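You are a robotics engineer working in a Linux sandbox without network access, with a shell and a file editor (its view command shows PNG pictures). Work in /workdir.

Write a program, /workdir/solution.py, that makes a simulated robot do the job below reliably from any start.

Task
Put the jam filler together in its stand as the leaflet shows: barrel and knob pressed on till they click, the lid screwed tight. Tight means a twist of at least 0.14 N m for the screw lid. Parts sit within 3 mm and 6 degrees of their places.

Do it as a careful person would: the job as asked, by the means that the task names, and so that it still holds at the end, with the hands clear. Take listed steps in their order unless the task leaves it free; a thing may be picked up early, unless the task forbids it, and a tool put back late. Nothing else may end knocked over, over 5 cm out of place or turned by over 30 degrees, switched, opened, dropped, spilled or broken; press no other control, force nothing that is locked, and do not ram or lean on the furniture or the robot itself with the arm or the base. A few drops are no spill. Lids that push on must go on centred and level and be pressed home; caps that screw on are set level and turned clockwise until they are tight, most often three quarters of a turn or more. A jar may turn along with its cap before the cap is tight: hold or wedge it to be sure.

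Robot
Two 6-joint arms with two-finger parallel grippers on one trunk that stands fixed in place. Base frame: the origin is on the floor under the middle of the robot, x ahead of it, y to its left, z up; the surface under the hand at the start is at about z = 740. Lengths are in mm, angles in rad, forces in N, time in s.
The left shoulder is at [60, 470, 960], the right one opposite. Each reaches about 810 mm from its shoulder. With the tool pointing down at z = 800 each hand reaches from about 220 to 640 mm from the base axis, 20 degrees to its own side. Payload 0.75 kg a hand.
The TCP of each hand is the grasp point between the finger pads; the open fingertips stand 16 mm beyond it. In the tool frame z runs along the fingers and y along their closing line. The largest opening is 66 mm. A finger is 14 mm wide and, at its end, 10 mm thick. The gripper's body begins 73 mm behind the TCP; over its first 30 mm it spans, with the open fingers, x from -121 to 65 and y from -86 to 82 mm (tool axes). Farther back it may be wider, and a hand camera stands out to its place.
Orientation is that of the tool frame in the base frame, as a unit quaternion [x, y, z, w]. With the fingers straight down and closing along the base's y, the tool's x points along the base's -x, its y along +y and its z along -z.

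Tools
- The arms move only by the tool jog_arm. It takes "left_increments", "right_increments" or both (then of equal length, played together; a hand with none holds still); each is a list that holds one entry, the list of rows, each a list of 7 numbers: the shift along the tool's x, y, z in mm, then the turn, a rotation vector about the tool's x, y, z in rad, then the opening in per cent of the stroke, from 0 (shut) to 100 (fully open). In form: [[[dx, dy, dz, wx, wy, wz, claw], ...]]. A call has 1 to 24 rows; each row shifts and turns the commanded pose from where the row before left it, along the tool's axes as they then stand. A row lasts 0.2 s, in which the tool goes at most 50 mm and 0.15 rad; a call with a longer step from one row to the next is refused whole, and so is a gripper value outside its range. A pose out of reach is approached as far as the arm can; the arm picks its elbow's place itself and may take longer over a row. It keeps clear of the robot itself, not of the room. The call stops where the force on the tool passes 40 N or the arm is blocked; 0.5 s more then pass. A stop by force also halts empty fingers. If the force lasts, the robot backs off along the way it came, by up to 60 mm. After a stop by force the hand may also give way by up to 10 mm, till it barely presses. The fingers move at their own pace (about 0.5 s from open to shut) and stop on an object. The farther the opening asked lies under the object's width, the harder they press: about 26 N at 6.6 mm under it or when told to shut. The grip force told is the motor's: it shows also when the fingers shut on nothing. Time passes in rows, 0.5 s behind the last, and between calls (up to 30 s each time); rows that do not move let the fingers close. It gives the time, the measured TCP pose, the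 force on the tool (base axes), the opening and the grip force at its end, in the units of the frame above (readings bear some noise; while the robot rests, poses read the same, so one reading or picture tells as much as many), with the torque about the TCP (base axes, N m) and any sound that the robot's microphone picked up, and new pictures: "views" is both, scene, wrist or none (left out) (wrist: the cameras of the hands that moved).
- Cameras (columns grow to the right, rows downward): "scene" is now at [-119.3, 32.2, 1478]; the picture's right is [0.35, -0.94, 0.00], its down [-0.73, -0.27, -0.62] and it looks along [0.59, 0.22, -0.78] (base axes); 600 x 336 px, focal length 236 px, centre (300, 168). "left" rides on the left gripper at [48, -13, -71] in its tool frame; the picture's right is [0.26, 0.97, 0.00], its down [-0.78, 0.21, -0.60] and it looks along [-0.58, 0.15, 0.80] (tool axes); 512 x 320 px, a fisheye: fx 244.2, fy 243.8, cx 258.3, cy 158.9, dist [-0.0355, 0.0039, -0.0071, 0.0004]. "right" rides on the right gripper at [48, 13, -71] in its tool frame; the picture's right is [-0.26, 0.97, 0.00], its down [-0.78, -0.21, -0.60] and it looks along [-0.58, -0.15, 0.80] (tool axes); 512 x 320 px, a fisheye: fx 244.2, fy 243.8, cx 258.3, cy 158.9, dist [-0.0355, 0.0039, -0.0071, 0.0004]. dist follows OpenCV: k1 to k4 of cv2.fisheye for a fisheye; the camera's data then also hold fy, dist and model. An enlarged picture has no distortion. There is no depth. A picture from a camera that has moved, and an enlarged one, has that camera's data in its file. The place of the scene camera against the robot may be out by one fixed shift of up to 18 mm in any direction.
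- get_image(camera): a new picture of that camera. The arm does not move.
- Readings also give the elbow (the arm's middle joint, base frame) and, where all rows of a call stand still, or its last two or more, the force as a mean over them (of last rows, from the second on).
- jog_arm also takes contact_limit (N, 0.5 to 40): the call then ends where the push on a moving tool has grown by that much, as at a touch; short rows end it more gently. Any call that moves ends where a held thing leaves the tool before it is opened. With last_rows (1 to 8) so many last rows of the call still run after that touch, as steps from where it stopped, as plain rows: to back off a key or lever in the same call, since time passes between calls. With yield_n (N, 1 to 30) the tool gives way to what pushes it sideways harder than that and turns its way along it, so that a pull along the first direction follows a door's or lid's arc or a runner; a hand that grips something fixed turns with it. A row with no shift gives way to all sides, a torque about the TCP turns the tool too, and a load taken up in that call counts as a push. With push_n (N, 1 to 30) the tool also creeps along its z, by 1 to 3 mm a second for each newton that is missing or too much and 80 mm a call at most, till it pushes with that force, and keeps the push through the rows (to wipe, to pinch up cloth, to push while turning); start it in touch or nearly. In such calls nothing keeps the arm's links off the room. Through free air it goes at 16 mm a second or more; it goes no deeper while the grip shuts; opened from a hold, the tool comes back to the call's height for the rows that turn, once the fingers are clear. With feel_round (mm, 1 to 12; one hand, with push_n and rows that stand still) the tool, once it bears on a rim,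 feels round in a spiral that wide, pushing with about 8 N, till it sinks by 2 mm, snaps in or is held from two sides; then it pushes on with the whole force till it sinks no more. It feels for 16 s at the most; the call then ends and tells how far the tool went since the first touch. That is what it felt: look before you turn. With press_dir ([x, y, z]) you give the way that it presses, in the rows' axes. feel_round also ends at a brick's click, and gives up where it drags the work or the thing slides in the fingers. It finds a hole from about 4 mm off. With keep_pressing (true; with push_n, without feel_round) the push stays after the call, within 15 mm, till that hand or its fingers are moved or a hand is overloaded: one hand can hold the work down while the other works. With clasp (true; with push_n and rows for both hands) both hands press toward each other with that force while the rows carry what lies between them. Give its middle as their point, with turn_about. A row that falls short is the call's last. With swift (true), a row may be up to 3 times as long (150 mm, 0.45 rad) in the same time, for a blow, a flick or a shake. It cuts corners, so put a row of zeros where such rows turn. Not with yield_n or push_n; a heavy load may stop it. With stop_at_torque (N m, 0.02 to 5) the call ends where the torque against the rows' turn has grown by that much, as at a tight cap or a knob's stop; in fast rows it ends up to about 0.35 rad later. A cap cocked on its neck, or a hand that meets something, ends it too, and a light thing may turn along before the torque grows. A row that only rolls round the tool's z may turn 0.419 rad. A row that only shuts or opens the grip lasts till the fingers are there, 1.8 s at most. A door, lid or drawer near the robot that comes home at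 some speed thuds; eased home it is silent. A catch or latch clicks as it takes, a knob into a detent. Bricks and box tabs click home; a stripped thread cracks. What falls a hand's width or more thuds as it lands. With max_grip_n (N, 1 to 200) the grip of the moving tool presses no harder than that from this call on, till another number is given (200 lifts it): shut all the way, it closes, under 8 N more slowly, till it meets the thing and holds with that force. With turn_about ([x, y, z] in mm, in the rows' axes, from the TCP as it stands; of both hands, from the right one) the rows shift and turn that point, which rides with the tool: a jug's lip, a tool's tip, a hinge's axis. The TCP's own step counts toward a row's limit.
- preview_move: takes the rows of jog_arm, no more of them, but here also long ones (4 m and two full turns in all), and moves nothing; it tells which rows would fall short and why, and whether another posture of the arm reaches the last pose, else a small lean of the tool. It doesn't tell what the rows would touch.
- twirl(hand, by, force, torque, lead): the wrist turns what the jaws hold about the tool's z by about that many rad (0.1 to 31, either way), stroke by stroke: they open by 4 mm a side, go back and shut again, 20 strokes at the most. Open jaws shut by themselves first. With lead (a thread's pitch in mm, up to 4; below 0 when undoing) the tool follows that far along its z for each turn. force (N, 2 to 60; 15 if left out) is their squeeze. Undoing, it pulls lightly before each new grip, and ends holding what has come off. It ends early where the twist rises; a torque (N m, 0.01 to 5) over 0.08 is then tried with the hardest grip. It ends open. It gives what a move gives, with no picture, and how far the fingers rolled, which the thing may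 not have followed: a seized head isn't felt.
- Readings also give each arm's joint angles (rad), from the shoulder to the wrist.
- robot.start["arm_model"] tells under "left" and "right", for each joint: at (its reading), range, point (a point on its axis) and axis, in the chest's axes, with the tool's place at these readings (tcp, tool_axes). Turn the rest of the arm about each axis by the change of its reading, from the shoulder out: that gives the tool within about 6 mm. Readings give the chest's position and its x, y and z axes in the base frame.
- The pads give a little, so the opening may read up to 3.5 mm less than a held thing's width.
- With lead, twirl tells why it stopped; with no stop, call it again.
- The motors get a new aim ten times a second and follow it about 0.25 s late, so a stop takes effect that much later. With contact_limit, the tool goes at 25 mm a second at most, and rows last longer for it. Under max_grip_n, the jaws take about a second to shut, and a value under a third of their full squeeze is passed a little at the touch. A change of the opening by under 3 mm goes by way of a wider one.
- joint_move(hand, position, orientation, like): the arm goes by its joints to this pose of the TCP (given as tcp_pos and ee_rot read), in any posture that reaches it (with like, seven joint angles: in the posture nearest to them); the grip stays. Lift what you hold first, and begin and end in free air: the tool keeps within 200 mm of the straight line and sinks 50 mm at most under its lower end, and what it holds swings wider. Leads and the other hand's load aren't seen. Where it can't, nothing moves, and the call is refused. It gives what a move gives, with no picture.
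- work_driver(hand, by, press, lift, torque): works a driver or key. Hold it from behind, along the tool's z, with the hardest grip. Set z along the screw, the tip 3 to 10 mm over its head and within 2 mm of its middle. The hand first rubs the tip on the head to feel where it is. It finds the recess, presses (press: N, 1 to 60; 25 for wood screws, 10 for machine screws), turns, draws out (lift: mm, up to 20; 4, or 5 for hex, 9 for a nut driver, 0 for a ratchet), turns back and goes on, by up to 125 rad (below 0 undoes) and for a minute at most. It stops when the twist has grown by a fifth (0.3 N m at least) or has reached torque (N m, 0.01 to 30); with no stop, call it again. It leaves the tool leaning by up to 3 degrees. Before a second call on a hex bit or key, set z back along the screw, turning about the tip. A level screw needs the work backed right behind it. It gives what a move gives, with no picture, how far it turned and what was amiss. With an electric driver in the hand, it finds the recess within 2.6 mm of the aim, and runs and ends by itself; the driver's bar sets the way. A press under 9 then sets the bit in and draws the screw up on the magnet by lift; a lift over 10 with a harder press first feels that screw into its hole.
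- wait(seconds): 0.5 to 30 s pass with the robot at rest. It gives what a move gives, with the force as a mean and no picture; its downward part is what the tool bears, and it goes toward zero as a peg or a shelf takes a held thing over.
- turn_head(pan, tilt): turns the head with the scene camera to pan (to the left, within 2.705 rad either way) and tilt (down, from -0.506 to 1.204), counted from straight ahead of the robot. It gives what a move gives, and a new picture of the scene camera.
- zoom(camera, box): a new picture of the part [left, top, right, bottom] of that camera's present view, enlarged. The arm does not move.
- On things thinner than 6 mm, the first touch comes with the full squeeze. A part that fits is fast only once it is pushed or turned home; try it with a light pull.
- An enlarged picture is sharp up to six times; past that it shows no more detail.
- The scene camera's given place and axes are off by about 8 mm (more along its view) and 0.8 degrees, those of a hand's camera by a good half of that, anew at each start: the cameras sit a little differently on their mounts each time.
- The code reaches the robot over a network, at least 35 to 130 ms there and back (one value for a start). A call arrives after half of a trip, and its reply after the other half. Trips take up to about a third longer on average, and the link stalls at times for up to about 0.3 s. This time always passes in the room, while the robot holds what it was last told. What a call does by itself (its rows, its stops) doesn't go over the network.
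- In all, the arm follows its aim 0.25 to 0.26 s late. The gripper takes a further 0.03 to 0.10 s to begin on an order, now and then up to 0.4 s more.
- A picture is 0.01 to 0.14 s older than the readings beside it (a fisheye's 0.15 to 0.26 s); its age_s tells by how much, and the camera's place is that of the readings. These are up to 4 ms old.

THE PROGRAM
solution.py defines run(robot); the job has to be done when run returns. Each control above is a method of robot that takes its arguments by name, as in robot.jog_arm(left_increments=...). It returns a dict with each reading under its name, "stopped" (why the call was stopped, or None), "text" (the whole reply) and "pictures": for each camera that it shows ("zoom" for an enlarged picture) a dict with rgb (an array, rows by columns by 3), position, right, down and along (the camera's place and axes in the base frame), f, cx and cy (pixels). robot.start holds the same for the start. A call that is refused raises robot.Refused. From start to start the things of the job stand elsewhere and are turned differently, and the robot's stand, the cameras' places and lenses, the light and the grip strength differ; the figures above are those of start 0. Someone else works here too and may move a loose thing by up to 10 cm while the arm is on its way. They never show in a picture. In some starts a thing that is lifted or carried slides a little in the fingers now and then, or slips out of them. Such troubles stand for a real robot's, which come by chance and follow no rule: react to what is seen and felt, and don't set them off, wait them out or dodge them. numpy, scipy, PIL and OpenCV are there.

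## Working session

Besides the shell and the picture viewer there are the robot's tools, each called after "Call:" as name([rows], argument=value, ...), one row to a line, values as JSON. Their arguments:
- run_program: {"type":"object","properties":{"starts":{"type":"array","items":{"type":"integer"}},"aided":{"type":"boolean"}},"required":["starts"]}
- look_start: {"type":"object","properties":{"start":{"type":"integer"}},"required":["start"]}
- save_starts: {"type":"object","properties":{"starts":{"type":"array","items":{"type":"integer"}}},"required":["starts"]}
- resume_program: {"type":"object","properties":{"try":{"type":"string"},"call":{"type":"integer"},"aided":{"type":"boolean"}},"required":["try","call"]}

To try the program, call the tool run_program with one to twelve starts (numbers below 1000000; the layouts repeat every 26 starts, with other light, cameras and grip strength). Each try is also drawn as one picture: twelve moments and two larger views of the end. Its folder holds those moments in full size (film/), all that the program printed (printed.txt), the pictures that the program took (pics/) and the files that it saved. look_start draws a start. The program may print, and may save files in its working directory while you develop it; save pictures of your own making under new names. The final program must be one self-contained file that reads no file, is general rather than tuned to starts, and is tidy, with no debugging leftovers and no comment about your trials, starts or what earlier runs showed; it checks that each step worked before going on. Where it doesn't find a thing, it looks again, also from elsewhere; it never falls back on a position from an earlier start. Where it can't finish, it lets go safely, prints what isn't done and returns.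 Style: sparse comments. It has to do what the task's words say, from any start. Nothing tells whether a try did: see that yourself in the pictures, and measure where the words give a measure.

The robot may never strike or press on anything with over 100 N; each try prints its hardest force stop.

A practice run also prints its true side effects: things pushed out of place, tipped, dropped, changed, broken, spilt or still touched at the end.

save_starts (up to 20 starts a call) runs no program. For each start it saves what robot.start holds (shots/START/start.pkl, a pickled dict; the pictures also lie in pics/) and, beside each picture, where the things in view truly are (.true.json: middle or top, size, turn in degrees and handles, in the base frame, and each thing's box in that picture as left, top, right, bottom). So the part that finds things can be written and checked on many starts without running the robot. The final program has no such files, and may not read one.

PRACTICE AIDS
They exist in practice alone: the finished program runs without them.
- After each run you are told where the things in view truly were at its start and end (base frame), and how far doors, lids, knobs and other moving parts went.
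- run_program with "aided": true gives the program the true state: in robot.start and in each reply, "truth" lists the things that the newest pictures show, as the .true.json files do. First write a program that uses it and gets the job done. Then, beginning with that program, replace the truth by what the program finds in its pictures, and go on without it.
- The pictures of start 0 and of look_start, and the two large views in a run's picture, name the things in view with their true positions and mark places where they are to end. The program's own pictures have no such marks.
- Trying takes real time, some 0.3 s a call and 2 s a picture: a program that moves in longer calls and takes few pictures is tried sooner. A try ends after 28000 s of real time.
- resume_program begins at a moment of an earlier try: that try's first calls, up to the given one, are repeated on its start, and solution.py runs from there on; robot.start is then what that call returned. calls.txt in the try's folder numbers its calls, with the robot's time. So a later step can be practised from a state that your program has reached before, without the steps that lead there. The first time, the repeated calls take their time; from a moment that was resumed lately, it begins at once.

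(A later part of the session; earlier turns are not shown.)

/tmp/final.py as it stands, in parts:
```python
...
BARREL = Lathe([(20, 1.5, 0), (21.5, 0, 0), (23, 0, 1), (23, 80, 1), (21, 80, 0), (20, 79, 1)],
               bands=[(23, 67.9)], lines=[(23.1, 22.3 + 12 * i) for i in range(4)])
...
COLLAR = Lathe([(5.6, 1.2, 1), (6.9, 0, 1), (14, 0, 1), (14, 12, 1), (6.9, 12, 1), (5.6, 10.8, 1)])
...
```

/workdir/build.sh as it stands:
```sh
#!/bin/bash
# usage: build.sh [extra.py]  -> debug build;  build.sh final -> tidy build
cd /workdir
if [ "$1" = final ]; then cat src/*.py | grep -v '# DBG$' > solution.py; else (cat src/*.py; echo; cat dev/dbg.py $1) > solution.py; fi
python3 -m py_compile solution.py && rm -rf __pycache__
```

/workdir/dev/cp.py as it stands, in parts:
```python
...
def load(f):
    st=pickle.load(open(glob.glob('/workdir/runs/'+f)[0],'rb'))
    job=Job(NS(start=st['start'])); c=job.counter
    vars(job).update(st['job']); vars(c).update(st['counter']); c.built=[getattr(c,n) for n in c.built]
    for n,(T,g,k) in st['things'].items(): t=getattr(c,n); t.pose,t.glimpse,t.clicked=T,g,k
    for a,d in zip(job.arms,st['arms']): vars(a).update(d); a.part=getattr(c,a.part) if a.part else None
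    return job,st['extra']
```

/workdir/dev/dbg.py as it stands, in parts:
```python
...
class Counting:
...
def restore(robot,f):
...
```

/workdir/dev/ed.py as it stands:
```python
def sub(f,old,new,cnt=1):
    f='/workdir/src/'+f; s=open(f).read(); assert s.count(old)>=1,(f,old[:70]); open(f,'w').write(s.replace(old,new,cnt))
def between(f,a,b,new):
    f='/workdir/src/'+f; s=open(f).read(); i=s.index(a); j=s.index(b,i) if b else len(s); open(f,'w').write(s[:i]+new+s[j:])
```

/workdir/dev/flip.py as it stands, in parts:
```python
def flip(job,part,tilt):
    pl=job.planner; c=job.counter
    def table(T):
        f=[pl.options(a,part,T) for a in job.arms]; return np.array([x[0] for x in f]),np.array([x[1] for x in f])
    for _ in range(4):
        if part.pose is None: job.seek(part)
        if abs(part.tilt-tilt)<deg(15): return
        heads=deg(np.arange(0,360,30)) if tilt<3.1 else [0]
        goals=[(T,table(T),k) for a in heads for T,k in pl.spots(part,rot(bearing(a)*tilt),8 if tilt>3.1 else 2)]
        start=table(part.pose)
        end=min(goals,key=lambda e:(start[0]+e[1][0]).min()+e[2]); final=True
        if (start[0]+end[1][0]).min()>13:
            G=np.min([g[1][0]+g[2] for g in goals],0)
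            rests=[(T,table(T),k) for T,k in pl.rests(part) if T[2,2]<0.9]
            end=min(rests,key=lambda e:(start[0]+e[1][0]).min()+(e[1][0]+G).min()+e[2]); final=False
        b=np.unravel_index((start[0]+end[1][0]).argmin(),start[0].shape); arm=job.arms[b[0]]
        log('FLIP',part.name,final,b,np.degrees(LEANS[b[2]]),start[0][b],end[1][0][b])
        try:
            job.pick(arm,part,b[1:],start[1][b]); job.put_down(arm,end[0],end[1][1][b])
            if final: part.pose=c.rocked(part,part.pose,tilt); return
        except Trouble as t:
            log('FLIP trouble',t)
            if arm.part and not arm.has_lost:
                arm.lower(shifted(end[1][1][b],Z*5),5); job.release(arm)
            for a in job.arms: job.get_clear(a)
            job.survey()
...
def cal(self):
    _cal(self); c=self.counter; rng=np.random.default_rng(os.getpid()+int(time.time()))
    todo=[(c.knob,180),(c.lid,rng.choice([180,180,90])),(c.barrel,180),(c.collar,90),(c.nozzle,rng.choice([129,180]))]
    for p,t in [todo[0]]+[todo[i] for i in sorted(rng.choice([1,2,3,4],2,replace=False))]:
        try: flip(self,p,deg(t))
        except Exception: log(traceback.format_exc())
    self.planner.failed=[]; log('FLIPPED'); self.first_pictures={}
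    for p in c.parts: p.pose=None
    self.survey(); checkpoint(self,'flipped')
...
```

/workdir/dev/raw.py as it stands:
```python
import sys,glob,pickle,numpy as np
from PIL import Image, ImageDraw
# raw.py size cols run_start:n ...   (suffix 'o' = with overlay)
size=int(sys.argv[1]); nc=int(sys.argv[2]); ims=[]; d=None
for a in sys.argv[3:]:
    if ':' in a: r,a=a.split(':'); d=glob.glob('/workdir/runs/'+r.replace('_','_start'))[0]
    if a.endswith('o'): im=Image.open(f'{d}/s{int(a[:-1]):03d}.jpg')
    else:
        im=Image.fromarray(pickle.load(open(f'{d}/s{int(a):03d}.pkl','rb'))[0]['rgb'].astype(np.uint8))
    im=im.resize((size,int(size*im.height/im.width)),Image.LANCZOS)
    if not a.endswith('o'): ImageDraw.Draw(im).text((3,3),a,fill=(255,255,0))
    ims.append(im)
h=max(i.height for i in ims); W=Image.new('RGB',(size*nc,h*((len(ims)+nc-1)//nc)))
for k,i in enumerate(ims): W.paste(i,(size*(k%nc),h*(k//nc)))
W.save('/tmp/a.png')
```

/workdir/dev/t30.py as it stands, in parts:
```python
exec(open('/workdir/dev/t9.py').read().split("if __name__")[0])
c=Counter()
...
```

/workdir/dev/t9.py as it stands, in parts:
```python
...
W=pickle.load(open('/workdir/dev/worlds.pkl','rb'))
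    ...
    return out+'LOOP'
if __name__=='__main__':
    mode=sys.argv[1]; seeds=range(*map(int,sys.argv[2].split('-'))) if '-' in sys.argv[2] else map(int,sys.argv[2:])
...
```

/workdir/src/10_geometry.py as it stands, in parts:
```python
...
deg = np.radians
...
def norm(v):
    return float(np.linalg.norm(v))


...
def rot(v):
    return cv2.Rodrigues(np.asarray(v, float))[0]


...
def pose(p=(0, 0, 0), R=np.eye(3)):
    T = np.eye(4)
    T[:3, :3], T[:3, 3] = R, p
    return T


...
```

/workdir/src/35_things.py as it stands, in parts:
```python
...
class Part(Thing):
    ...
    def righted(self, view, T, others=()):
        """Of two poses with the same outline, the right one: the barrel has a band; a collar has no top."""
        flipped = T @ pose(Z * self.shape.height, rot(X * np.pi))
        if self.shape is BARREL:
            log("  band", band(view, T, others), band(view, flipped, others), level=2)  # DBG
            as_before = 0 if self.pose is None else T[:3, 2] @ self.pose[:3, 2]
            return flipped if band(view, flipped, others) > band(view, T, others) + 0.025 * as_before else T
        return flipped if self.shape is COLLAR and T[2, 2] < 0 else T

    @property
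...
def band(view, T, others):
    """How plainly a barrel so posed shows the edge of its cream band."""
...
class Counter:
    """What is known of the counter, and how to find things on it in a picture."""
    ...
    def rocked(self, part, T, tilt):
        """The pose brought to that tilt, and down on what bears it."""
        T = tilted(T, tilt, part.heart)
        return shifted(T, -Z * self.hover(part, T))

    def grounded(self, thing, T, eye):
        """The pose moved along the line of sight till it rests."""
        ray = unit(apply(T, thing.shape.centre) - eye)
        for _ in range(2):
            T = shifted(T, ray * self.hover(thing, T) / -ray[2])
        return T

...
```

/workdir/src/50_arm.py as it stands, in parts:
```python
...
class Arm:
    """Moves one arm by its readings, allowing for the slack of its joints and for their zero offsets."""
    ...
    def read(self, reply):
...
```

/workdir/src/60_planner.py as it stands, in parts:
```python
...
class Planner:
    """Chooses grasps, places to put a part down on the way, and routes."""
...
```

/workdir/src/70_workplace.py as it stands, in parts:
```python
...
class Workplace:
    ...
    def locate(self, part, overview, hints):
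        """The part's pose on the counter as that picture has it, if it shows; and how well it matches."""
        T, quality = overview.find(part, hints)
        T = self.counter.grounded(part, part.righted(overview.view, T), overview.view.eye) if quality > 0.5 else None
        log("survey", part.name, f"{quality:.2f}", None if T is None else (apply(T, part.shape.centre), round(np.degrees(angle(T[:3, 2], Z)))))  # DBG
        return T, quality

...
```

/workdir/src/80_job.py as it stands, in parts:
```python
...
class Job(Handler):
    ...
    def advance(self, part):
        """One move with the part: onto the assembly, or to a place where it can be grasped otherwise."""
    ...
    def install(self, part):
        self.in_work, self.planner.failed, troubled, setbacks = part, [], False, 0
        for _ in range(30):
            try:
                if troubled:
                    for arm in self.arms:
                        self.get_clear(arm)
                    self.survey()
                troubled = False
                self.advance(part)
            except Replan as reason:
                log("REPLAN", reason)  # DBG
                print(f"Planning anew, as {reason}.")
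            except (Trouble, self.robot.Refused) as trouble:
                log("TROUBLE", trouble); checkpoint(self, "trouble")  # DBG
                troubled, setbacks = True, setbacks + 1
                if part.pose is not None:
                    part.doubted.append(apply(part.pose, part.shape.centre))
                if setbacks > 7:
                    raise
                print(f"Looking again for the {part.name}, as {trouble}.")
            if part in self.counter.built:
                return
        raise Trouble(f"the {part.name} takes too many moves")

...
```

```bash
cd /workdir && python3 - <<'EOF'
exec(open('dev/ed.py').read())
sub('35_things.py','''        flipped = T @ pose(Z * self.shape.height, rot(X * np.pi))
        if self.shape is BARREL:
            log("  band", band(view, T, others), band(view, flipped, others), level=2)  # DBG
            as_before = 0 if self.pose is None else T[:3, 2] @ self.pose[:3, 2]
            return flipped if band(view, flipped, others) > band(view, T, others) + 0.025 * as_before else T
        return flipped if self.shape is COLLAR and T[2, 2] < 0 else T
''','''        flipped = T @ pose(Z * self.shape.height, rot(X * np.pi))
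        as_before = 0 if self.pose is None else T[:3, 2] @ self.pose[:3, 2]
        if self.shape is BARREL:
            log("  band", band(view, T, others), band(view, flipped, others), level=2)  # DBG
            return flipped if band(view, flipped, others) > band(view, T, others) + 0.025 * as_before else T
        return flipped if self.shape is COLLAR and T[2, 2] + 0.3 * as_before < 0 else T
''')
sub('70_workplace.py','''        T = self.counter.grounded(part, part.righted(overview.view, T), overview.view.eye) if quality > 0.5 else None
''','''        trusted = quality > 0.5 + 0.05 * min(2, len(part.doubted))
        T = self.counter.grounded(part, part.righted(overview.view, T), overview.view.eye) if trusted else None
''')
sub('80_job.py','setbacks > 7','setbacks > 9')
sub('80_job.py','for _ in range(30):','for _ in range(36):')
s=open('dev/flip.py').read()
s=s.replace("if final: part.pose=c.rocked(part,part.pose,tilt); return","if final: part.pose=c.rocked(part,part.pose,np.pi if part is c.knob else tilt); return")
s=s.replace("(c.knob,180)","(c.knob,145)").replace(">13:",">(40 if part is c.knob and part.tilt>0.5 else 13):")
s=s.replace("rng.choice([1,2,3,4],2,replace=False)","rng.choice([1,1,3,4],1)")
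open('dev/flip.py','w').write(s)
EOF
cat > dev/t32.py <<'EOF'
exec(open('/workdir/dev/t9.py').read().split("if __name__")[0])
exec(open('/workdir/dev/flip.py').read().split('_cal=')[0])
def log(*a,**k):
    if a[0]=='FLIP': print(*a)
for s in (16,17,18,19,20,21):
    c=Counter(); c.edge=W[s][0]
    for n,T in W[s][1].items(): getattr(c,n).pose=T.copy()
    job=NS(counter=c,planner=Planner(c,arms),arms=arms,pick=lambda *a:None)
    def put(arm,rest,hand): c.knob.pose=c.rocked(c.knob,rest,c.knob.lying if rest[2,2]<0.7 else 0)
    job.put_down=put
    print(s); flip(job,c.knob,deg(145))
EOF
OMP_NUM_THREADS=1 python3 dev/t32.py
```

```text
16
FLIP knob False (np.int64(1), np.int64(0), np.int64(22)) 40.0 1.495277352055675 1.2351620384157183
FLIP knob True (np.int64(0), np.int64(0), np.int64(8)) -100.0 2.840335614404472 1.5561479744382514
17
FLIP knob False (np.int64(1), np.int64(0), np.int64(16)) -20.0 0.8470806651269529 1.9150203734606073
FLIP knob True (np.int64(0), np.int64(1), np.int64(9)) -90.0 1.952531439351796 2.884448301993639
18
FLIP knob False (np.int64(1), np.int64(0), np.int64(14)) -40.0 1.3462994401681936 0.37700080581062967
FLIP knob True (np.int64(0), np.int64(0), np.int64(29)) 110.0 1.5514564684763612 2.841779319185558
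19
FLIP knob False (np.int64(0), np.int64(0), np.int64(22)) 40.0 1.6789626831547275 2.620312675520873
FLIP knob True (np.int64(1), np.int64(1), np.int64(9)) -90.0 1.9668700993417463 3.9454987407995903
20
FLIP knob False (np.int64(0), np.int64(0), np.int64(23)) 50.0 1.9229878848100612 0.938891556565792
FLIP knob True (np.int64(0), np.int64(0), np.int64(29)) 110.0 1.4444143610621003 3.0792032653603347
21
FLIP knob False (np.int64(1), np.int64(0), np.int64(15)) -29.999999999999996 3.0407825497726026 1.3216590224570997
FLIP knob True (np.int64(0), np.int64(0), np.int64(29)) 110.0 1.4051688846208072 2.7835028587320068
```

```bash
cd /workdir && ./build.sh dev/flip.py
```

```text
(no output)
```

Call:
run_program(starts=[224,225,226,227,228,229])

```text
start 224: the program ran to its end; ended at 1006 s after 801 calls; force stops 0; side effects: none; picture: runs/049_start224/film.png
truly, at the start (base frame, mm): filler stand middle [513.0, -146.0, 782.0], turned 47.0 degrees; long nozzle middle [502.0, 215.0, 790.0], turned -74.0 degrees; piston middle [353.0, 273.0, 796.0], turned 29.0 degrees; stop collar middle [419.0, 87.0, 755.0], turned -22.0 degrees; barrel middle [580.0, 198.0, 789.0], turned 48.0 degrees; screw lid middle [357.0, 166.0, 751.0], turned 169.0 degrees; knob middle [527.0, 21.0, 751.0], turned -178.0 degrees; drying board middle [490.0, 200.0, 777.0], turned -90.0 degrees
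truly, at the end (base frame, mm): filler stand middle [513.0, -146.0, 782.0], turned 47.0 degrees; long nozzle middle [522.0, -155.0, 804.0], turned -172.0 degrees; piston middle [522.0, -156.0, 901.0], turned -26.0 degrees; stop collar middle [522.0, -155.0, 931.0], turned -44.0 degrees; barrel middle [522.0, -155.0, 875.0], turned 23.0 degrees; screw lid middle [522.0, -155.0, 914.0], turned -149.0 degrees; knob middle [522.0, -156.0, 959.0], turned 19.0 degrees
The barrel clicked home.
The lid is tight at 0.33 N m.
Looking again for the knob, as the knob is not where it was.
The knob clicked home.
The jam filler is put together.

start 225: the program ran to its end; ended at 3668 s after 765 calls; force stops 0; side effects: fill nozzle on the floor; picture: runs/049_start225/film.png
truly, at the start (base frame, mm): filler stand middle [490.0, -160.0, 782.0], turned 143.0 degrees; long nozzle middle [352.0, 302.0, 781.0], turned -70.0 degrees; piston middle [358.0, 167.0, 796.0], turned -178.0 degrees; stop collar middle [459.0, 155.0, 755.0], turned 39.0 degrees; barrel middle [631.0, 250.0, 780.0], turned 22.0 degrees; screw lid middle [503.0, 328.0, 760.0], turned -3.0 degrees; knob middle [423.0, 319.0, 760.0], turned 1.0 degrees; drying board middle [490.0, 200.0, 777.0], turned -90.0 degrees
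truly, at the end (base frame, mm): filler stand middle [490.0, -160.0, 782.0], turned 143.0 degrees; long nozzle middle [206.0, 1.0, 63.0], turned -62.0 degrees; piston middle [358.0, 167.0, 796.0], turned -178.0 degrees; stop collar middle [459.0, 155.0, 755.0], turned 39.0 degrees; barrel middle [631.0, 250.0, 780.0], turned 22.0 degrees; screw lid middle [496.0, 3.0, 766.0], turned -91.0 degrees; knob middle [398.0, 1.0, 751.0], turned -163.0 degrees
Looking again for the nozzle, as the nozzle is not where it was.
Looking again for the nozzle, as the nozzle is not to be seen.
Looking again for the nozzle, as the nozzle is not to be seen.
Looking again for the nozzle, as the nozzle is not to be seen.
Looking again for the nozzle, as the nozzle is not to be seen.
Looking again for the nozzle, as the nozzle is not to be seen.
Looking again for the nozzle, as the nozzle is not to be seen.
Looking again for the nozzle, as the nozzle is not to be seen.
Looking again for the nozzle, as the nozzle is not where it was.
Stopped, as the nozzle is not to be seen. Not fitted: nozzle, barrel, piston, lid, collar, knob.

start 226: the program ran to its end; ended at 1065 s after 820 calls; force stops 0; side effects: none; picture: runs/049_start226/film.png
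truly, at the start (base frame, mm): filler stand middle [494.0, -193.0, 782.0], turned 78.0 degrees; long nozzle middle [566.0, 238.0, 781.0], turned -62.0 degrees; piston middle [530.0, 146.0, 805.0], turned -64.0 degrees; stop collar middle [428.0, 54.0, 746.0], turned -88.0 degrees; barrel middle [370.0, 387.0, 780.0], turned -176.0 degrees; screw lid middle [615.0, 341.0, 751.0], turned -108.0 degrees; knob middle [320.0, 140.0, 755.0], turned -101.0 degrees; drying board middle [440.0, 200.0, 777.0], turned -90.0 degrees
truly, at the end (base frame, mm): filler stand middle [494.0, -193.0, 782.0], turned 78.0 degrees; long nozzle middle [506.0, -196.0, 804.0], turned 179.0 degrees; piston middle [506.0, -197.0, 901.0], turned -92.0 degrees; stop collar middle [506.0, -196.0, 931.0], turned -156.0 degrees; barrel middle [506.0, -196.0, 875.0], turned 86.0 degrees; screw lid middle [506.0, -196.0, 914.0], turned -180.0 degrees; knob middle [506.0, -197.0, 959.0], turned 76.0 degrees
Looking again for the nozzle, as the nozzle is not properly between the fingers.
The barrel clicked home.
The lid is tight at 0.25 N m.
The knob clicked home.
The jam filler is put together.

start 227: the program ran to its end; ended at 1334 s after 903 calls; force stops 0; side effects: none; picture: runs/049_start227/film.png
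truly, at the start (base frame, mm): filler stand middle [412.0, -145.0, 782.0], turned 26.0 degrees; long nozzle middle [569.0, 229.0, 781.0], turned -77.0 degrees; piston middle [423.0, 386.0, 796.0], turned 94.0 degrees; stop collar middle [489.0, 121.0, 755.0], turned 162.0 degrees; barrel middle [307.0, 1.0, 780.0], turned -25.0 degrees; screw lid middle [344.0, 375.0, 751.0], turned -77.0 degrees; knob middle [549.0, -16.0, 751.0], turned 4.0 degrees; drying board middle [457.0, 180.0, 777.0], turned -89.0 degrees; filler leaflet middle [747.0, 92.0, 873.0], turned -91.0 degrees
truly, at the end (base frame, mm): filler stand middle [412.0, -145.0, 782.0], turned 26.0 degrees; long nozzle middle [417.0, -157.0, 804.0], turned -23.0 degrees; piston middle [416.0, -157.0, 901.0], turned -23.0 degrees; stop collar middle [417.0, -157.0, 931.0], turned 84.0 degrees; barrel middle [417.0, -157.0, 875.0], turned -60.0 degrees; screw lid middle [417.0, -157.0, 914.0], turned 108.0 degrees; knob middle [416.0, -157.0, 959.0], turned -126.0 degrees
Looking again for the nozzle, as the nozzle is not where it was.
The barrel clicked home.
Looking again for the lid, as the lid is not where it was.
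Looking again for the lid, as the lid is not where it was.
Planning anew, as the lid lies otherwise than it seemed.
The lid is tight at 0.27 N m.
Planning anew, as the knob lies otherwise than it seemed.
Planning anew, as the knob lies otherwise than it seemed.
Planning anew, as the knob lies otherwise than it seemed.
The knob clicked home.
The jam filler is put together.

start 228: the program ran to its end; ended at 982 s after 737 calls; force stops 0; side effects: none; picture: runs/049_start228/film.png
truly, at the start (base frame, mm): filler stand middle [407.0, -249.0, 782.0], turned -5.0 degrees; long nozzle middle [529.0, 151.0, 790.0], turned -14.0 degrees; piston middle [449.0, 196.0, 805.0], turned 130.0 degrees; barrel middle [301.0, 309.0, 780.0], turned 102.0 degrees; screw lid middle [316.0, 141.0, 751.0], turned -157.0 degrees; knob middle [477.0, -55.0, 751.0], turned 76.0 degrees; drying board middle [451.0, 136.0, 777.0], turned -88.0 degrees
truly, at the end (base frame, mm): filler stand middle [407.0, -249.0, 782.0], turned -5.0 degrees; long nozzle middle [405.0, -262.0, 804.0], turned 169.0 degrees; piston middle [405.0, -261.0, 901.0], turned 10.0 degrees; stop collar middle [405.0, -262.0, 931.0], turned 34.0 degrees; barrel middle [405.0, -262.0, 875.0], turned 11.0 degrees; screw lid middle [405.0, -262.0, 914.0], turned -91.0 degrees; knob middle [405.0, -261.0, 959.0], turned -118.0 degrees
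The barrel clicked home.
The lid is tight at 0.27 N m.
Planning anew, as the knob lies otherwise than it seemed.
Looking again for the knob, as the knob is not properly between the fingers.
The knob clicked home.
The jam filler is put together.

start 229: the program ran to its end; ended at 2100 s after 1535 calls; force stops 0; side effects: none; picture: runs/049_start229/film.png
truly, at the start (base frame, mm): filler stand middle [508.0, -204.0, 782.0], turned 120.0 degrees; long nozzle middle [539.0, 76.0, 781.0], turned -100.0 degrees; piston middle [555.0, -51.0, 796.0], turned -15.0 degrees; stop collar middle [299.0, 113.0, 746.0], turned -44.0 degrees; barrel middle [537.0, 384.0, 780.0], turned -173.0 degrees; screw lid middle [397.0, 40.0, 760.0], turned 47.0 degrees; knob middle [601.0, 225.0, 751.0], turned -48.0 degrees; drying board middle [440.0, 150.0, 777.0], turned -90.0 degrees; filler leaflet middle [759.0, 28.0, 873.0], turned -88.0 degrees
truly, at the end (base frame, mm): filler stand middle [508.0, -204.0, 782.0], turned 120.0 degrees; long nozzle middle [519.0, -197.0, 804.0], turned -170.0 degrees; piston middle [520.0, -197.0, 901.0], turned -26.0 degrees; stop collar middle [299.0, 113.0, 746.0], turned -44.0 degrees; barrel middle [520.0, -197.0, 875.0], turned 154.0 degrees; screw lid middle [475.0, -20.0, 751.0], turned -10.0 degrees; knob middle [375.0, -59.0, 751.0], turned 44.0 degrees
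The barrel clicked home.
Looking again for the lid, as the lid does not go in.
Looking again for the lid, as the lid does not go in.
Looking again for the lid, as the lid does not go in.
Looking again for the lid, as the lid does not go in.
Looking again for the lid, as the lid does not go in.
Looking again for the lid, as the lid does not go in.
Looking again for the lid, as the lid does not go in.
Looking again for the lid, as the lid does not go in.
Looking again for the lid, as the lid does not go in.
Stopped, as the lid does not go in. Not fitted: lid, collar, knob.
```

```bash
cd /workdir; for s in 225 229; do echo "=== $s"; grep -v '^#' runs/049_start$s/log.txt | awk '/FLIPPED/{f=1} !f&&/FLIP|Error/ || f&&/ plan |TROUBLE|REPLAN|gripped|sight |HEARD|NOTE|survey (nozzle|lid)|load|lowered/' | cut -c1-130 | grep -v 'nozzle 0.[0-4]. None\|nozzle 0.00' | head -75; done
```

```text
=== 225
 FLIP knob False (np.int64(1), np.int64(0), np.int64(16)) -20.0 0.8499639417454691 1.3843559589292596
 FLIP knob True (np.int64(0), np.int64(1), np.int64(9)) -90.0 1.8414104960655224 2.7402171780685975
 FLIP lid True (np.int64(1), np.int64(0), np.int64(23)) 50.0 1.5346676174118836 3.3175810649265616
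 survey lid 0.66 (array([493.7,   8.6, 767.3]), 93)
 survey nozzle 0.73 (array([347.3, 309.2, 781. ]), 1)
 plan nozzle: left grip 0 lean -40 cost 1.8+0.8+12.3 (array([ 375.2, -132.2,  743.1]), array([-0.3,  0.9,  0.3]))
 sight nozzle 0.84 [ 0.1 -3.  -1.4] tilt 1.1 hover -1.4
 sight nozzle 0.89 [-0.2  0.5  0.2] tilt 1.1 hover -1.3
 gripped 50.6 force 33.0
 load 0.88 [-2.6 -1.8 -1.5] [ 1.1 -0.2  0.5]
   lowered to 0.5 [ 1.6 -1.6] [0.7 0.8 5.5]
 plan nozzle: right grip 0 lean 40 cost 2.3+3.7+0.0 None
 HEARD thud
 sight first 0.03
 sight nozzle 0.26 [26.  -7.1 -3.1] tilt 54.2 hover -12.1
 TROUBLE the nozzle is not where it was
 survey lid 0.66 (array([493.7,   8.6, 767.3]), 93)
 TROUBLE the nozzle is not to be seen
 survey lid 0.66 (array([493.7,   8.6, 767.3]), 93)
 TROUBLE the nozzle is not to be seen
 survey lid 0.66 (array([493.7,   8.6, 767.3]), 93)
 TROUBLE the nozzle is not to be seen
 survey lid 0.66 (array([493.7,   8.6, 767.3]), 93)
 TROUBLE the nozzle is not to be seen
 survey lid 0.66 (array([493.7,   8.6, 767.3]), 93)
 TROUBLE the nozzle is not to be seen
 survey lid 0.66 (array([493.7,   8.6, 767.3]), 93)
 TROUBLE the nozzle is not to be seen
 survey lid 0.66 (array([493.7,   8.6, 767.3]), 93)
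 TROUBLE the nozzle is not to be seen
 survey lid 0.66 (array([493.7,   8.6, 767.3]), 93)
 survey nozzle 0.56 (array([ 555.5, -162.5,  768.9]), 49)
 plan nozzle: right grip 0 lean 40 cost 2.5+3.7+0.0 None
 sight first 0.11
 sight nozzle 0.27 [-48.8  21.8   9.1] tilt 71.5 hover 7.8
 TROUBLE the nozzle is not where it was
 survey lid 0.66 (array([493.7,   8.6, 767.3]), 93)
 TROUBLE the nozzle is not to be seen
=== 229
 FLIP knob False (np.int64(1), np.int64(0), np.int64(22)) 40.0 2.2323013637280598 1.6319804648527294
 FLIP knob True (np.int64(0), np.int64(0), np.int64(29)) 110.0 1.6596784762889232 2.8050158988625817
 FLIP lid False (np.int64(0), np.int64(0), np.int64(23)) 50.0 1.786347972122973 3.4476040964598935
 FLIP lid True (np.int64(1), np.int64(0), np.int64(5)) -130.0 2.92619573929976 1.6260710595623058
 FLIP trouble the lid is not where it was
 FLIP lid True (np.int64(0), np.int64(0), np.int64(5)) -130.0 4.499490822720981 1.9323388890370172
 FLIP trouble the lid lies otherwise than it seemed
 FLIP lid True (np.int64(0), np.int64(0), np.int64(32)) 140.0 3.760395908452206 4.233401868966575
 FLIP trouble the lid lies otherwise than it seemed
 survey lid 0.64 (array([389.4,  50.9, 776.5]), 87)
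 survey nozzle 0.79 (array([538.5,  75.9, 781. ]), 1)
 plan nozzle: right grip 0 lean 50 cost 2.2+1.3+11.1 (array([503.4,  -4.7, 743.2]), array([-0.8, -0.5,  0.3]))
 sight nozzle 0.75 [ 0.9 -0.6 -0.7] tilt 0.5 hover -0.7
 sight nozzle 0.78 [-0.3 -0.5  0.2] tilt 0.3 hover -0.5
 gripped 51.1 force 29.7
 load 0.75 [-1.6 -0.8 -1.4] [ 0.2 -0.1 -0.4]
   lowered to -1.1 [1.1 1.4] [-2.7 -3.3  7. ]
 plan nozzle: right grip 0 lean 40 cost 2.2+3.7+0.0 None
 sight nozzle 0.70 [ 0.5  2.8 -1.3] tilt 69.2 hover -1.5
 sight nozzle 0.75 [-0.2  0.1  0.1] tilt 69.2 hover -1.5
 gripped 51.0 force 28.8
 load 0.80 [ 1.2  0.1 -0.4] [-0.   0.6  0.3]
 load 0.75 [ 0.2 -0.2  0.2] [0.2 0.1 0.2]
   lowered to 0.1 [0.6 0.4] [-1.5  1.9  5.5]
 checkpoint nozzle_lowered 292
 plan barrel: left grip 0 lean 20 cost 0.2+0.1+3.5 (array([410., -12., 740.]), array([0., 0., 1.]))
 sight barrel 0.72 [-0.6  1.5 -0.1] tilt 0.2 hover 0.0
 sight barrel 0.76 [-0.   0.1 -0.1] tilt 0.2 hover -0.1
 gripped 44.5 force 28.7
 load 0.82 [ 0.6  0.5 -1.1] [-0.2  0.2 -1.1]
   lowered to -0.3 [ 0.7 -1.4] [-3.2  3.9  6.6]
 plan barrel: right grip 0 lean 10 cost 0.1+0.1+0.0 None
 sight barrel 0.75 [ 0.4 -0.9 -0.5] tilt 0.2 hover -0.6
 sight barrel 0.81 [ 0.3 -0.4 -0.1] tilt 0.2 hover -0.6
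 gripped 44.1 force 29.3
 load 0.80 [-0.2  0.3  0.5] [-0.1 -0.1  0.3]
 load 0.80 [ 0.2 -0.  -0.2] [-0.1 -0.   0.1]
   lowered to 6.6 [0.2 0.4] [-2.4 -0.4  5.7]
 checkpoint barrel_lowered 366
 HEARD snap
 plan piston: right grip 0 lean 20 cost 0.8+1.7+0.0 None
 sight piston 0.85 [ 1.  -1.4 -1.6] tilt 0.5 hover -1.6
 sight piston 0.82 [-0.4 -0.4 -0.3] tilt 1.2 hover -2.1
 gripped 8.7 force 29.3
 load 0.81 [1.1 0.2 1.5] [-0.  -1.2  0.1]
 load 0.79 [ 0.2  0.1 -0.5] [-0.  -0.   0.1]
   lowered to -1.2 [1.  0.1] [-1.9 -1.   8.7]
 checkpoint piston_lowered 426
 plan lid: left grip 0 lean 50 cost 2.2+1.7+5.6 (array([386.,  60., 749.]), array([0., 0., 1.]))
 sight first 0.63
 sight lid 0.63 [-1.8  3.2 -0.5] tilt 82.9 hover -1.2
 sight first 0.51
 sight lid 0.51 [ 0.  -0.1  0.1] tilt 83.0 hover -1.1
 gripped 52.6 force 29.5
 load 0.52 [-2.3  0.1 -0.1] [-0.2 -0.5  0.2]
   lowered to 4.2 [ 0.6 -0.2] [-1.8  6.2  6.1]
 plan lid: right grip 0 lean 20 cost 0.7+2.0+0.0 None
 sight lid 0.67 [ 2.  -0.6  4.4] tilt 0.3 hover 4.3
 sight first 0.57
 sight lid 0.57 [-0.1 -0.2  0.1] tilt 0.3 hover 4.4
 gripped 52.2 force 28.7
 load 0.48 [ 1.  -0.2  0.9] [ 0.1 -0.3  0. ]
 load 0.51 [-0.   0.5 -0.2] [-0.1 -0.   0.1]
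   lowered to 12.7 [ 0.8 -0.1] [-1.3 -1.5 11.6]
 load 0.49 [ 0.3 -0.5  0.2] [-0.1  0.3  0.1]
   lowered to 48.7 [1.6 1. ] [-2.  -0.9  5.4]
 load 0.50 [-0.1  0.3 -0.2] [ 0.1 -0.   0. ]
   lowered to 12.9 [ 0.3 -0.4] [-5.3 -3.1  5.1]
 load 0.50 [ 0.1 -0.1  0.1] [0. 0. 0.]
   lowered to 12.5 [0.7 0.4] [ 0.   0.2 13.5]
 load 0.50 [-0.4 -0.6 -0.2] [0.  0.3 0.1]
   lowered to 49.2 [1.7 0.3] [0.7 1.1 9.9]
 load 0.49 [-0.1  0.7  0.4] [-0.   0.1  0.1]
   lowered to 13.1 [1.2 0.6] [-1.4 -1.1 14. ]
 TROUBLE the lid does not go in
```

```bash
cd /workdir && grep -n -B32 -A6 'HEARD thud' runs/049_start225/log.txt | cut -c1-140 | head -70; python3 - <<'EOF'
import pickle,glob
st=pickle.load(open(sorted(glob.glob('/workdir/runs/049_start225/cp*nozzle.pkl'))[0],'rb'))
print(st['counter']['edge'], st['things']['nozzle'][0].round(2), st['things']['stand'][0].round(2), st['calls'])
EOF
ls runs/049_start225/film; grep -n -A1 'sight lid\|load' runs/049_start229/log.txt | grep -B1 '\[s' | grep -v '^--' | paste - - | sed -n 18,40p | cut -c1-140
```

```text
115- survey lid 0.66 (array([493.7,   8.6, 767.3]), 93)
116- survey nozzle 0.73 (array([347.3, 309.2, 781. ]), 1)
117-#   band 0.21229495823383335 0.002225708961486817
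118- survey barrel 0.67 (array([630. , 258. , 780.2]), 1)
119-#    [s22]
120- checkpoint flipped 160
121- checkpoint calibrated 160
122- plan nozzle: left grip 0 lean -40 cost 1.8+0.8+12.3 (array([ 375.2, -132.2,  743.1]), array([-0.3,  0.9,  0.3]))
123- sight nozzle 0.84 [ 0.1 -3.  -1.4] tilt 1.1 hover -1.4
124-#    [s23]
125-#   sunk -60.8
126-#   settle [-0.4 -1.6 -0.7] [-0.1  0.2  0.4] [0.1 1.  1.7]
127-#   settle [ 0.4  0.1 -0.8] [ 0.2  0.1 -0.1] [-0.6  0.5  1.7]
128- sight nozzle 0.89 [-0.2  0.5  0.2] tilt 1.1 hover -1.3
129-#    [s24]
130-#   sunk -60.8
131-#   settle [ 0.2 -0.1 -0.2] [-0.1 -0.2 -0.1] [ 0.3 -0.1  0.5]
132- gripped 50.6 force 33.0
133- load 0.88 [-2.6 -1.8 -1.5] [ 1.1 -0.2  0.5]
134-#    [s25]
135-#   lower 9.7 8.6 [-1.3  1.8] [-1.3  1.7  0.9] 
136-#   lower 7.7 4.8 [-1.2  0.4] [-1.8  4.   0.2] 
137-#   lower 5.7 5.0 [0.3 1. ] [-3.   3.7 -0.2] 
138-#   lower 3.7 2.5 [-0.1  0.2] [-1.3  2.9  1.3] 
139-#   lower 1.7 0.9 [-0.2 -0.1] [ 0.1 -0.5  0. ] 
140-#   lower -0.3 0.7 [0.1 0.2] [0.  1.9 4.1] 
141-#   lower -2.3 0.6 [ 1.5 -1.5] [ 1.7 -1.   1.4] 
142-#   lower -4.3 0.5 [ 1.6 -1.6] [0.7 0.8 5.5] 
143-   lowered to 0.5 [ 1.6 -1.6] [0.7 0.8 5.5]
144-   press 0 0.0 [0. 0.] [-1.7  2.4  5.7] 0.22 -0.01 
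145- checkpoint nozzle 190
146- plan nozzle: right grip 0 lean 40 cost 2.3+3.7+0.0 None
147: HEARD thud
148- sight first 0.03
149- sight nozzle 0.26 [26.  -7.1 -3.1] tilt 54.2 hover -12.1
150-#    [s26]
151- TROUBLE the nozzle is not where it was
152- checkpoint trouble 195
153- survey board 0.82 [482.6 205.  745.9]
(np.float64(1.3877787807814457e-16), 305) [[ 1.2000e-01  9.4000e-01 -3.2000e-01  3.7708e+02]
 [-3.2000e-01  3.5000e-01  8.8000e-01 -1.3380e+02]
 [ 9.4000e-01  0.0000e+00  3.4000e-01  7.4323e+02]
 [ 0.0000e+00  0.0000e+00  0.0000e+00  1.0000e+00]] [[-8.0000e-01 -6.1000e-01  0.0000e+00  4.9782e+02]
 [ 6.1000e-01 -8.0000e-01  0.0000e+00 -1.4652e+02]
 [ 0.0000e+00  0.0000e+00  1.0000e+00  7.4000e+02]
 [ 0.0000e+00  0.0000e+00  0.0000e+00  1.0000e+00]] 190
00_0s.png
01_75s.png
02_174s.png
03_281s.png
04_518s.png
05_1065s.png
06_1266s.png
07_1750s.png
08_2160s.png
09_2560s.png
10_3297s.png
11_3668s.png
423: load 0.79 [ 0.2  0.1 -0.5] [-0.  -0.   0.1]	424-#    [s58]
468: sight lid 0.63 [-1.8  3.2 -0.5] tilt 82.9 hover -1.2	469-#    [s62]
475: sight lid 0.51 [ 0.  -0.1  0.1] tilt 83.0 hover -1.1	476-#    [s63]
482: load 0.52 [-2.3  0.1 -0.1] [-0.2 -0.5  0.2]	483-#    [s64]
493: sight lid 0.67 [ 2.  -0.6  4.4] tilt 0.3 hover 4.3	494-#    [s65]
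499: sight lid 0.57 [-0.1 -0.2  0.1] tilt 0.3 hover 4.4	500-#    [s66]
506: load 0.48 [ 1.  -0.2  0.9] [ 0.1 -0.3  0. ]	507-#    [s67]
514: load 0.51 [-0.   0.5 -0.2] [-0.1 -0.   0.1]	515-#    [s69]
535: load 0.49 [ 0.3 -0.5  0.2] [-0.1  0.3  0.1]	536-#    [s71]
547: load 0.50 [-0.1  0.3 -0.2] [ 0.1 -0.   0. ]	548-#    [s73]
568: load 0.50 [ 0.1 -0.1  0.1] [0. 0. 0.]	569-#    [s75]
589: load 0.50 [-0.4 -0.6 -0.2] [0.  0.3 0.1]	590-#    [s77]
600: load 0.49 [-0.1  0.7  0.4] [-0.   0.1  0.1]	601-#    [s79]
650: load 0.50 [0.6 0.2 0. ] [-0.1  0.6  0.1]	651-#    [s82]
658: load 0.50 [-0.3 -0.3 -0.2] [ 0.1 -0.1  0. ]	659-#    [s84]
678: load 0.51 [ 0.2  0.1 -0.2] [0.  0.5 0.1]	679-#    [s86]
699: load 0.49 [ 0.  -0.1  0. ] [0.  0.1 0. ]	700-#    [s88]
719: load 0.47 [0.2 0.1 0. ] [-0.1  0.7  0.1]	720-#    [s90]
739: load 0.44 [ 0.3 -0.1 -0.3] [ 0.2 -0.2 -0. ]	740-#    [s92]
761: load 0.47 [ 0.  -0.3  0.6] [-0.1  0.4  0.1]	762-#    [s94]
812: load 0.55 [-0.4  0.4 -0.5] [-0.2 -0.1  0. ]	813-#    [s97]
824: sight lid 0.64 [-0.6  0.4  4.4] tilt 0.3 hover 4.3	825-#    [s98]
830: sight lid 0.59 [ 0.1 -0.4 -0.1] tilt 0.3 hover 4.2	831-#    [s99]
```

```bash
cd /workdir && python3 dev/raw.py 400 3 049_229:62o 63o 64o 65o 66o 67o 049_225:25o 26o 22o
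```

```text
(no output)
```

View /tmp/a.png

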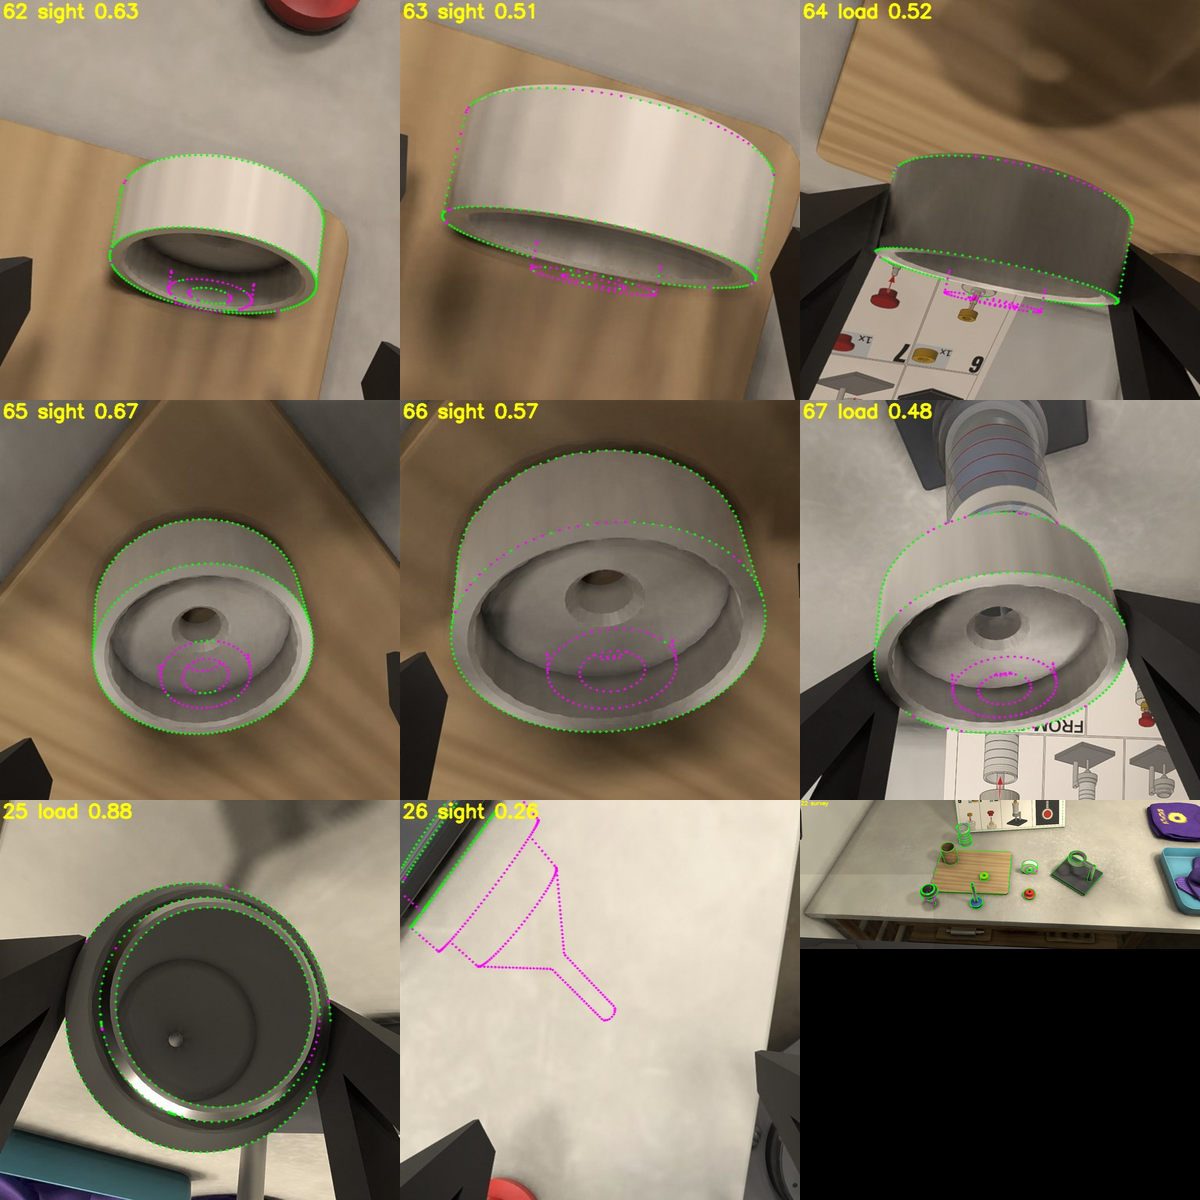

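```bash
cd /workdir && sed -n 183,197p runs/049_start225/calls.txt; python3 - <<'EOF'
import glob,re,collections,numpy as np,pickle
rows=[]
for f in sorted(glob.glob('runs/0[34]*/log.txt')):
    L=[l for l in open(f).read().split('\n') if not l.startswith('#')]
    rest=None; laid=False
    for i,l in enumerate(L):
        m=re.match(r' plan nozzle: (\w+) grip (\d) lean (\S+) cost \S+ \(array\(\[(.*?)\]\), array\(\[(.*?)\]',l)
        if m and not laid: rest=(m[1][0]+m[2]+':'+m[3],m[4],m[5])
        if l.startswith(' checkpoint nozzle ') and rest: laid=True; n=l.split()[-1]
        if 'TROUBLE' in l: rest=None; laid=False
        m=re.match(r' sight nozzle (\S+) \[(.*?)\]',l)
        if m and laid:
            d=np.linalg.norm([float(x) for x in m[2].split()][:2]); 
            st=pickle.load(open(glob.glob(f[:-7]+f'cp{int(n):03d}_nozzle.pkl')[0],'rb')) if glob.glob(f[:-7]+f'cp{int(n):03d}_nozzle.pkl') else None
            inl=None
            if st and st['things']['nozzle'][0] is not None:
                T=st['things']['nozzle'][0]; ap=T[:3,3]-8.5*T[:3,2]; inl=round(ap[0]-np.polyval(st['counter']['edge'],ap[1]))
            rows.append((f[5:18],float(m[1]),round(d),rest,inl)); laid=False; rest=None
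print(len(rows)); print(sorted(r[2] for r in rows if r[1]>0.5)); print('apex inland',sorted(r[4] for r in rows if r[4] is not None))
for r in rows:
    if r[1]<0.5 or r[2]>12: print(r)
EOF
```

```text
183 275.4 s jog_arm
184 276.3 s jog_arm
185 277.1 s jog_arm
186 278.0 s jog_arm
187 279.0 s jog_arm
188 280.7 s wait
189 281.7 s jog_arm
190 283.0 s jog_arm
191 286.3 s jog_arm
192 288.6 s joint_move
193 291.1 s joint_move
194 292.2 s wait
195 292.4 s zoom
196 299.9 s wait
197 300.9 s jog_arm
61
[1, 1, 1, 1, 1, 1, 2, 2, 2, 2, 3, 3, 3, 3, 3, 3, 3, 3, 4, 4, 4, 4, 5, 5, 5, 5, 5, 6, 6, 6, 6, 6, 7, 7, 8, 8, 8, 8, 8, 8, 8, 9, 9, 10, 10, 10, 10, 10, 11, 11, 11, 12, 15, 18, 21, 25, 26]
apex inland [21, 22, 30, 30, 31, 41, 48, 50, 56, 57, 60, 60, 62, 65, 66, 72, 75, 75, 78, 79, 83, 86, 92, 98, 99, 107, 121, 136, 139, 155, 163, 166, 167, 174, 185, 186, 187, 191, 191, 192, 192, 192, 196, 196, 202, 207, 207, 209, 212, 218, 222, 243, 247, 253, 255, 261, 262, 282, 286, 314]
('034_start109/', 0.06, 36, ('l0:70', '324.8,  60.2, 743.1', ' 0.3, -0.9,  0.3'), 99)
('036_start135/', 0.15, 57, ('l0:70', '324.8,  72.2, 743.1', ' 0.3, -0.9,  0.3'), 86)
('039_start144/', 0.65, 25, ('l0:-130', '374. ,  41.3, 775.8', ' 0. , -1. , -0.1'), 65)
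('040_start154/', 0.09, 45, ('l0:60', '467.4,  43.3, 743.2', '-0.8, -0.5,  0.3'), 192)
('041_start165/', 0.73, 26, ('l0:-30', ' 338. , -170.5,  743.2', '0. , 0.9, 0.3'), 78)
('043_start191/', 0.68, 15, ('l0:-30', '531.9,  18.7, 743.1', '-0.9, -0.2,  0.3'), 282)
('048_start219/', 0.72, 21, ('l1:-130', '398. , 173.3, 784.8', ' 0. , -1. , -0.1'), 155)
('049_start224/', 0.67, 18, ('l1:-130', '362. , -30.7, 775.8', ' 0. , -1. , -0.1'), 56)
('049_start225/', 0.26, 27, ('l0:-40', ' 375.2, -132.2,  743.1', '-0.3,  0.9,  0.3'), 75)
```

```bash
cd /workdir && cat > dev/res225.py <<'EOF'
def run(robot):
    r=robot; robot=Counting(robot)
    job,_=restore(robot,'049_start225/cp190_nozzle.pkl')
    def peek(tag):
        rep=r.get_image(camera='scene')
        print(tag,rep.get('time'),[ (t['middle'] if 'middle' in t else t) for t in rep.get('truth',[]) if 'nozzle' in t['name']],rep.get('heard'))
    peek('start')
    _c=Arm.check
    def check(self,reply): _c(self,reply); print(reply.get('heard')); peek(self.side)
    Arm.check=check
    try: job.advance(job.counter.nozzle)
    except Trouble as t: print(t)
    peek('end')
EOF
./build.sh dev/res225.py
```

```text
(no output)
```

Call:
resume_program(try="049_start225", call=190, aided=true)

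```text
start 225: the program ran to its end; ended at 295 s after 10 calls; force stops 0; side effects: fill nozzle on the floor; picture: runs/050_start225/film.png
truly, at the start (base frame, mm): filler stand middle [490.0, -160.0, 782.0], turned 143.0 degrees; long nozzle middle [352.0, 302.0, 781.0], turned -70.0 degrees; piston middle [358.0, 167.0, 796.0], turned -178.0 degrees; stop collar middle [459.0, 155.0, 755.0], turned 39.0 degrees; barrel middle [631.0, 250.0, 780.0], turned 22.0 degrees; screw lid middle [503.0, 328.0, 760.0], turned -3.0 degrees; knob middle [423.0, 319.0, 760.0], turned 1.0 degrees; drying board middle [490.0, 200.0, 777.0], turned -90.0 degrees
truly, at the end (base frame, mm): filler stand middle [490.0, -160.0, 782.0], turned 143.0 degrees; long nozzle middle [181.0, 31.0, 63.0], turned 16.0 degrees; piston middle [358.0, 167.0, 796.0], turned -178.0 degrees; stop collar middle [459.0, 155.0, 755.0], turned 39.0 degrees; barrel middle [631.0, 250.0, 780.0], turned 22.0 degrees; screw lid middle [495.0, 14.0, 767.0], turned -91.0 degrees; knob middle [410.0, -3.0, 751.0], turned -158.0 degrees; drying board middle [490.0, 200.0, 777.0], turned -90.0 degrees
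start None [{'name': 'long nozzle', 'centre': [360.0, -101.0, 757.0], 'size': [52.0, 52.0, 82.0], 'yaw': -164.0, 'tilt': 70, 'foot_top_z': [714.0, 800.0]}] None
None
right None [{'name': 'long nozzle', 'centre': [360.0, -101.0, 757.0], 'size': [52.0, 52.0, 82.0], 'yaw': -164.0, 'tilt': 70, 'foot_top_z': [714.0, 800.0]}] None
None
left None [{'name': 'long nozzle', 'centre': [360.0, -101.0, 757.0], 'size': [52.0, 52.0, 82.0], 'yaw': -164.0, 'tilt': 70, 'foot_top_z': [714.0, 800.0]}] None
None
right None [{'name': 'long nozzle', 'centre': [300.0, -39.0, 753.0], 'size': [52.0, 52.0, 82.0], 'yaw': -84.0, 'tilt': 92, 'foot_top_z': [715.0, 791.0]}] None
the nozzle is not where it was
end None [{'name': 'long nozzle', 'centre': [181.0, 31.0, 63.0], 'size': [52.0, 52.0, 82.0], 'yaw': 16.0, 'tilt': 70, 'foot_top_z': [15.0, 111.0]}] None
```

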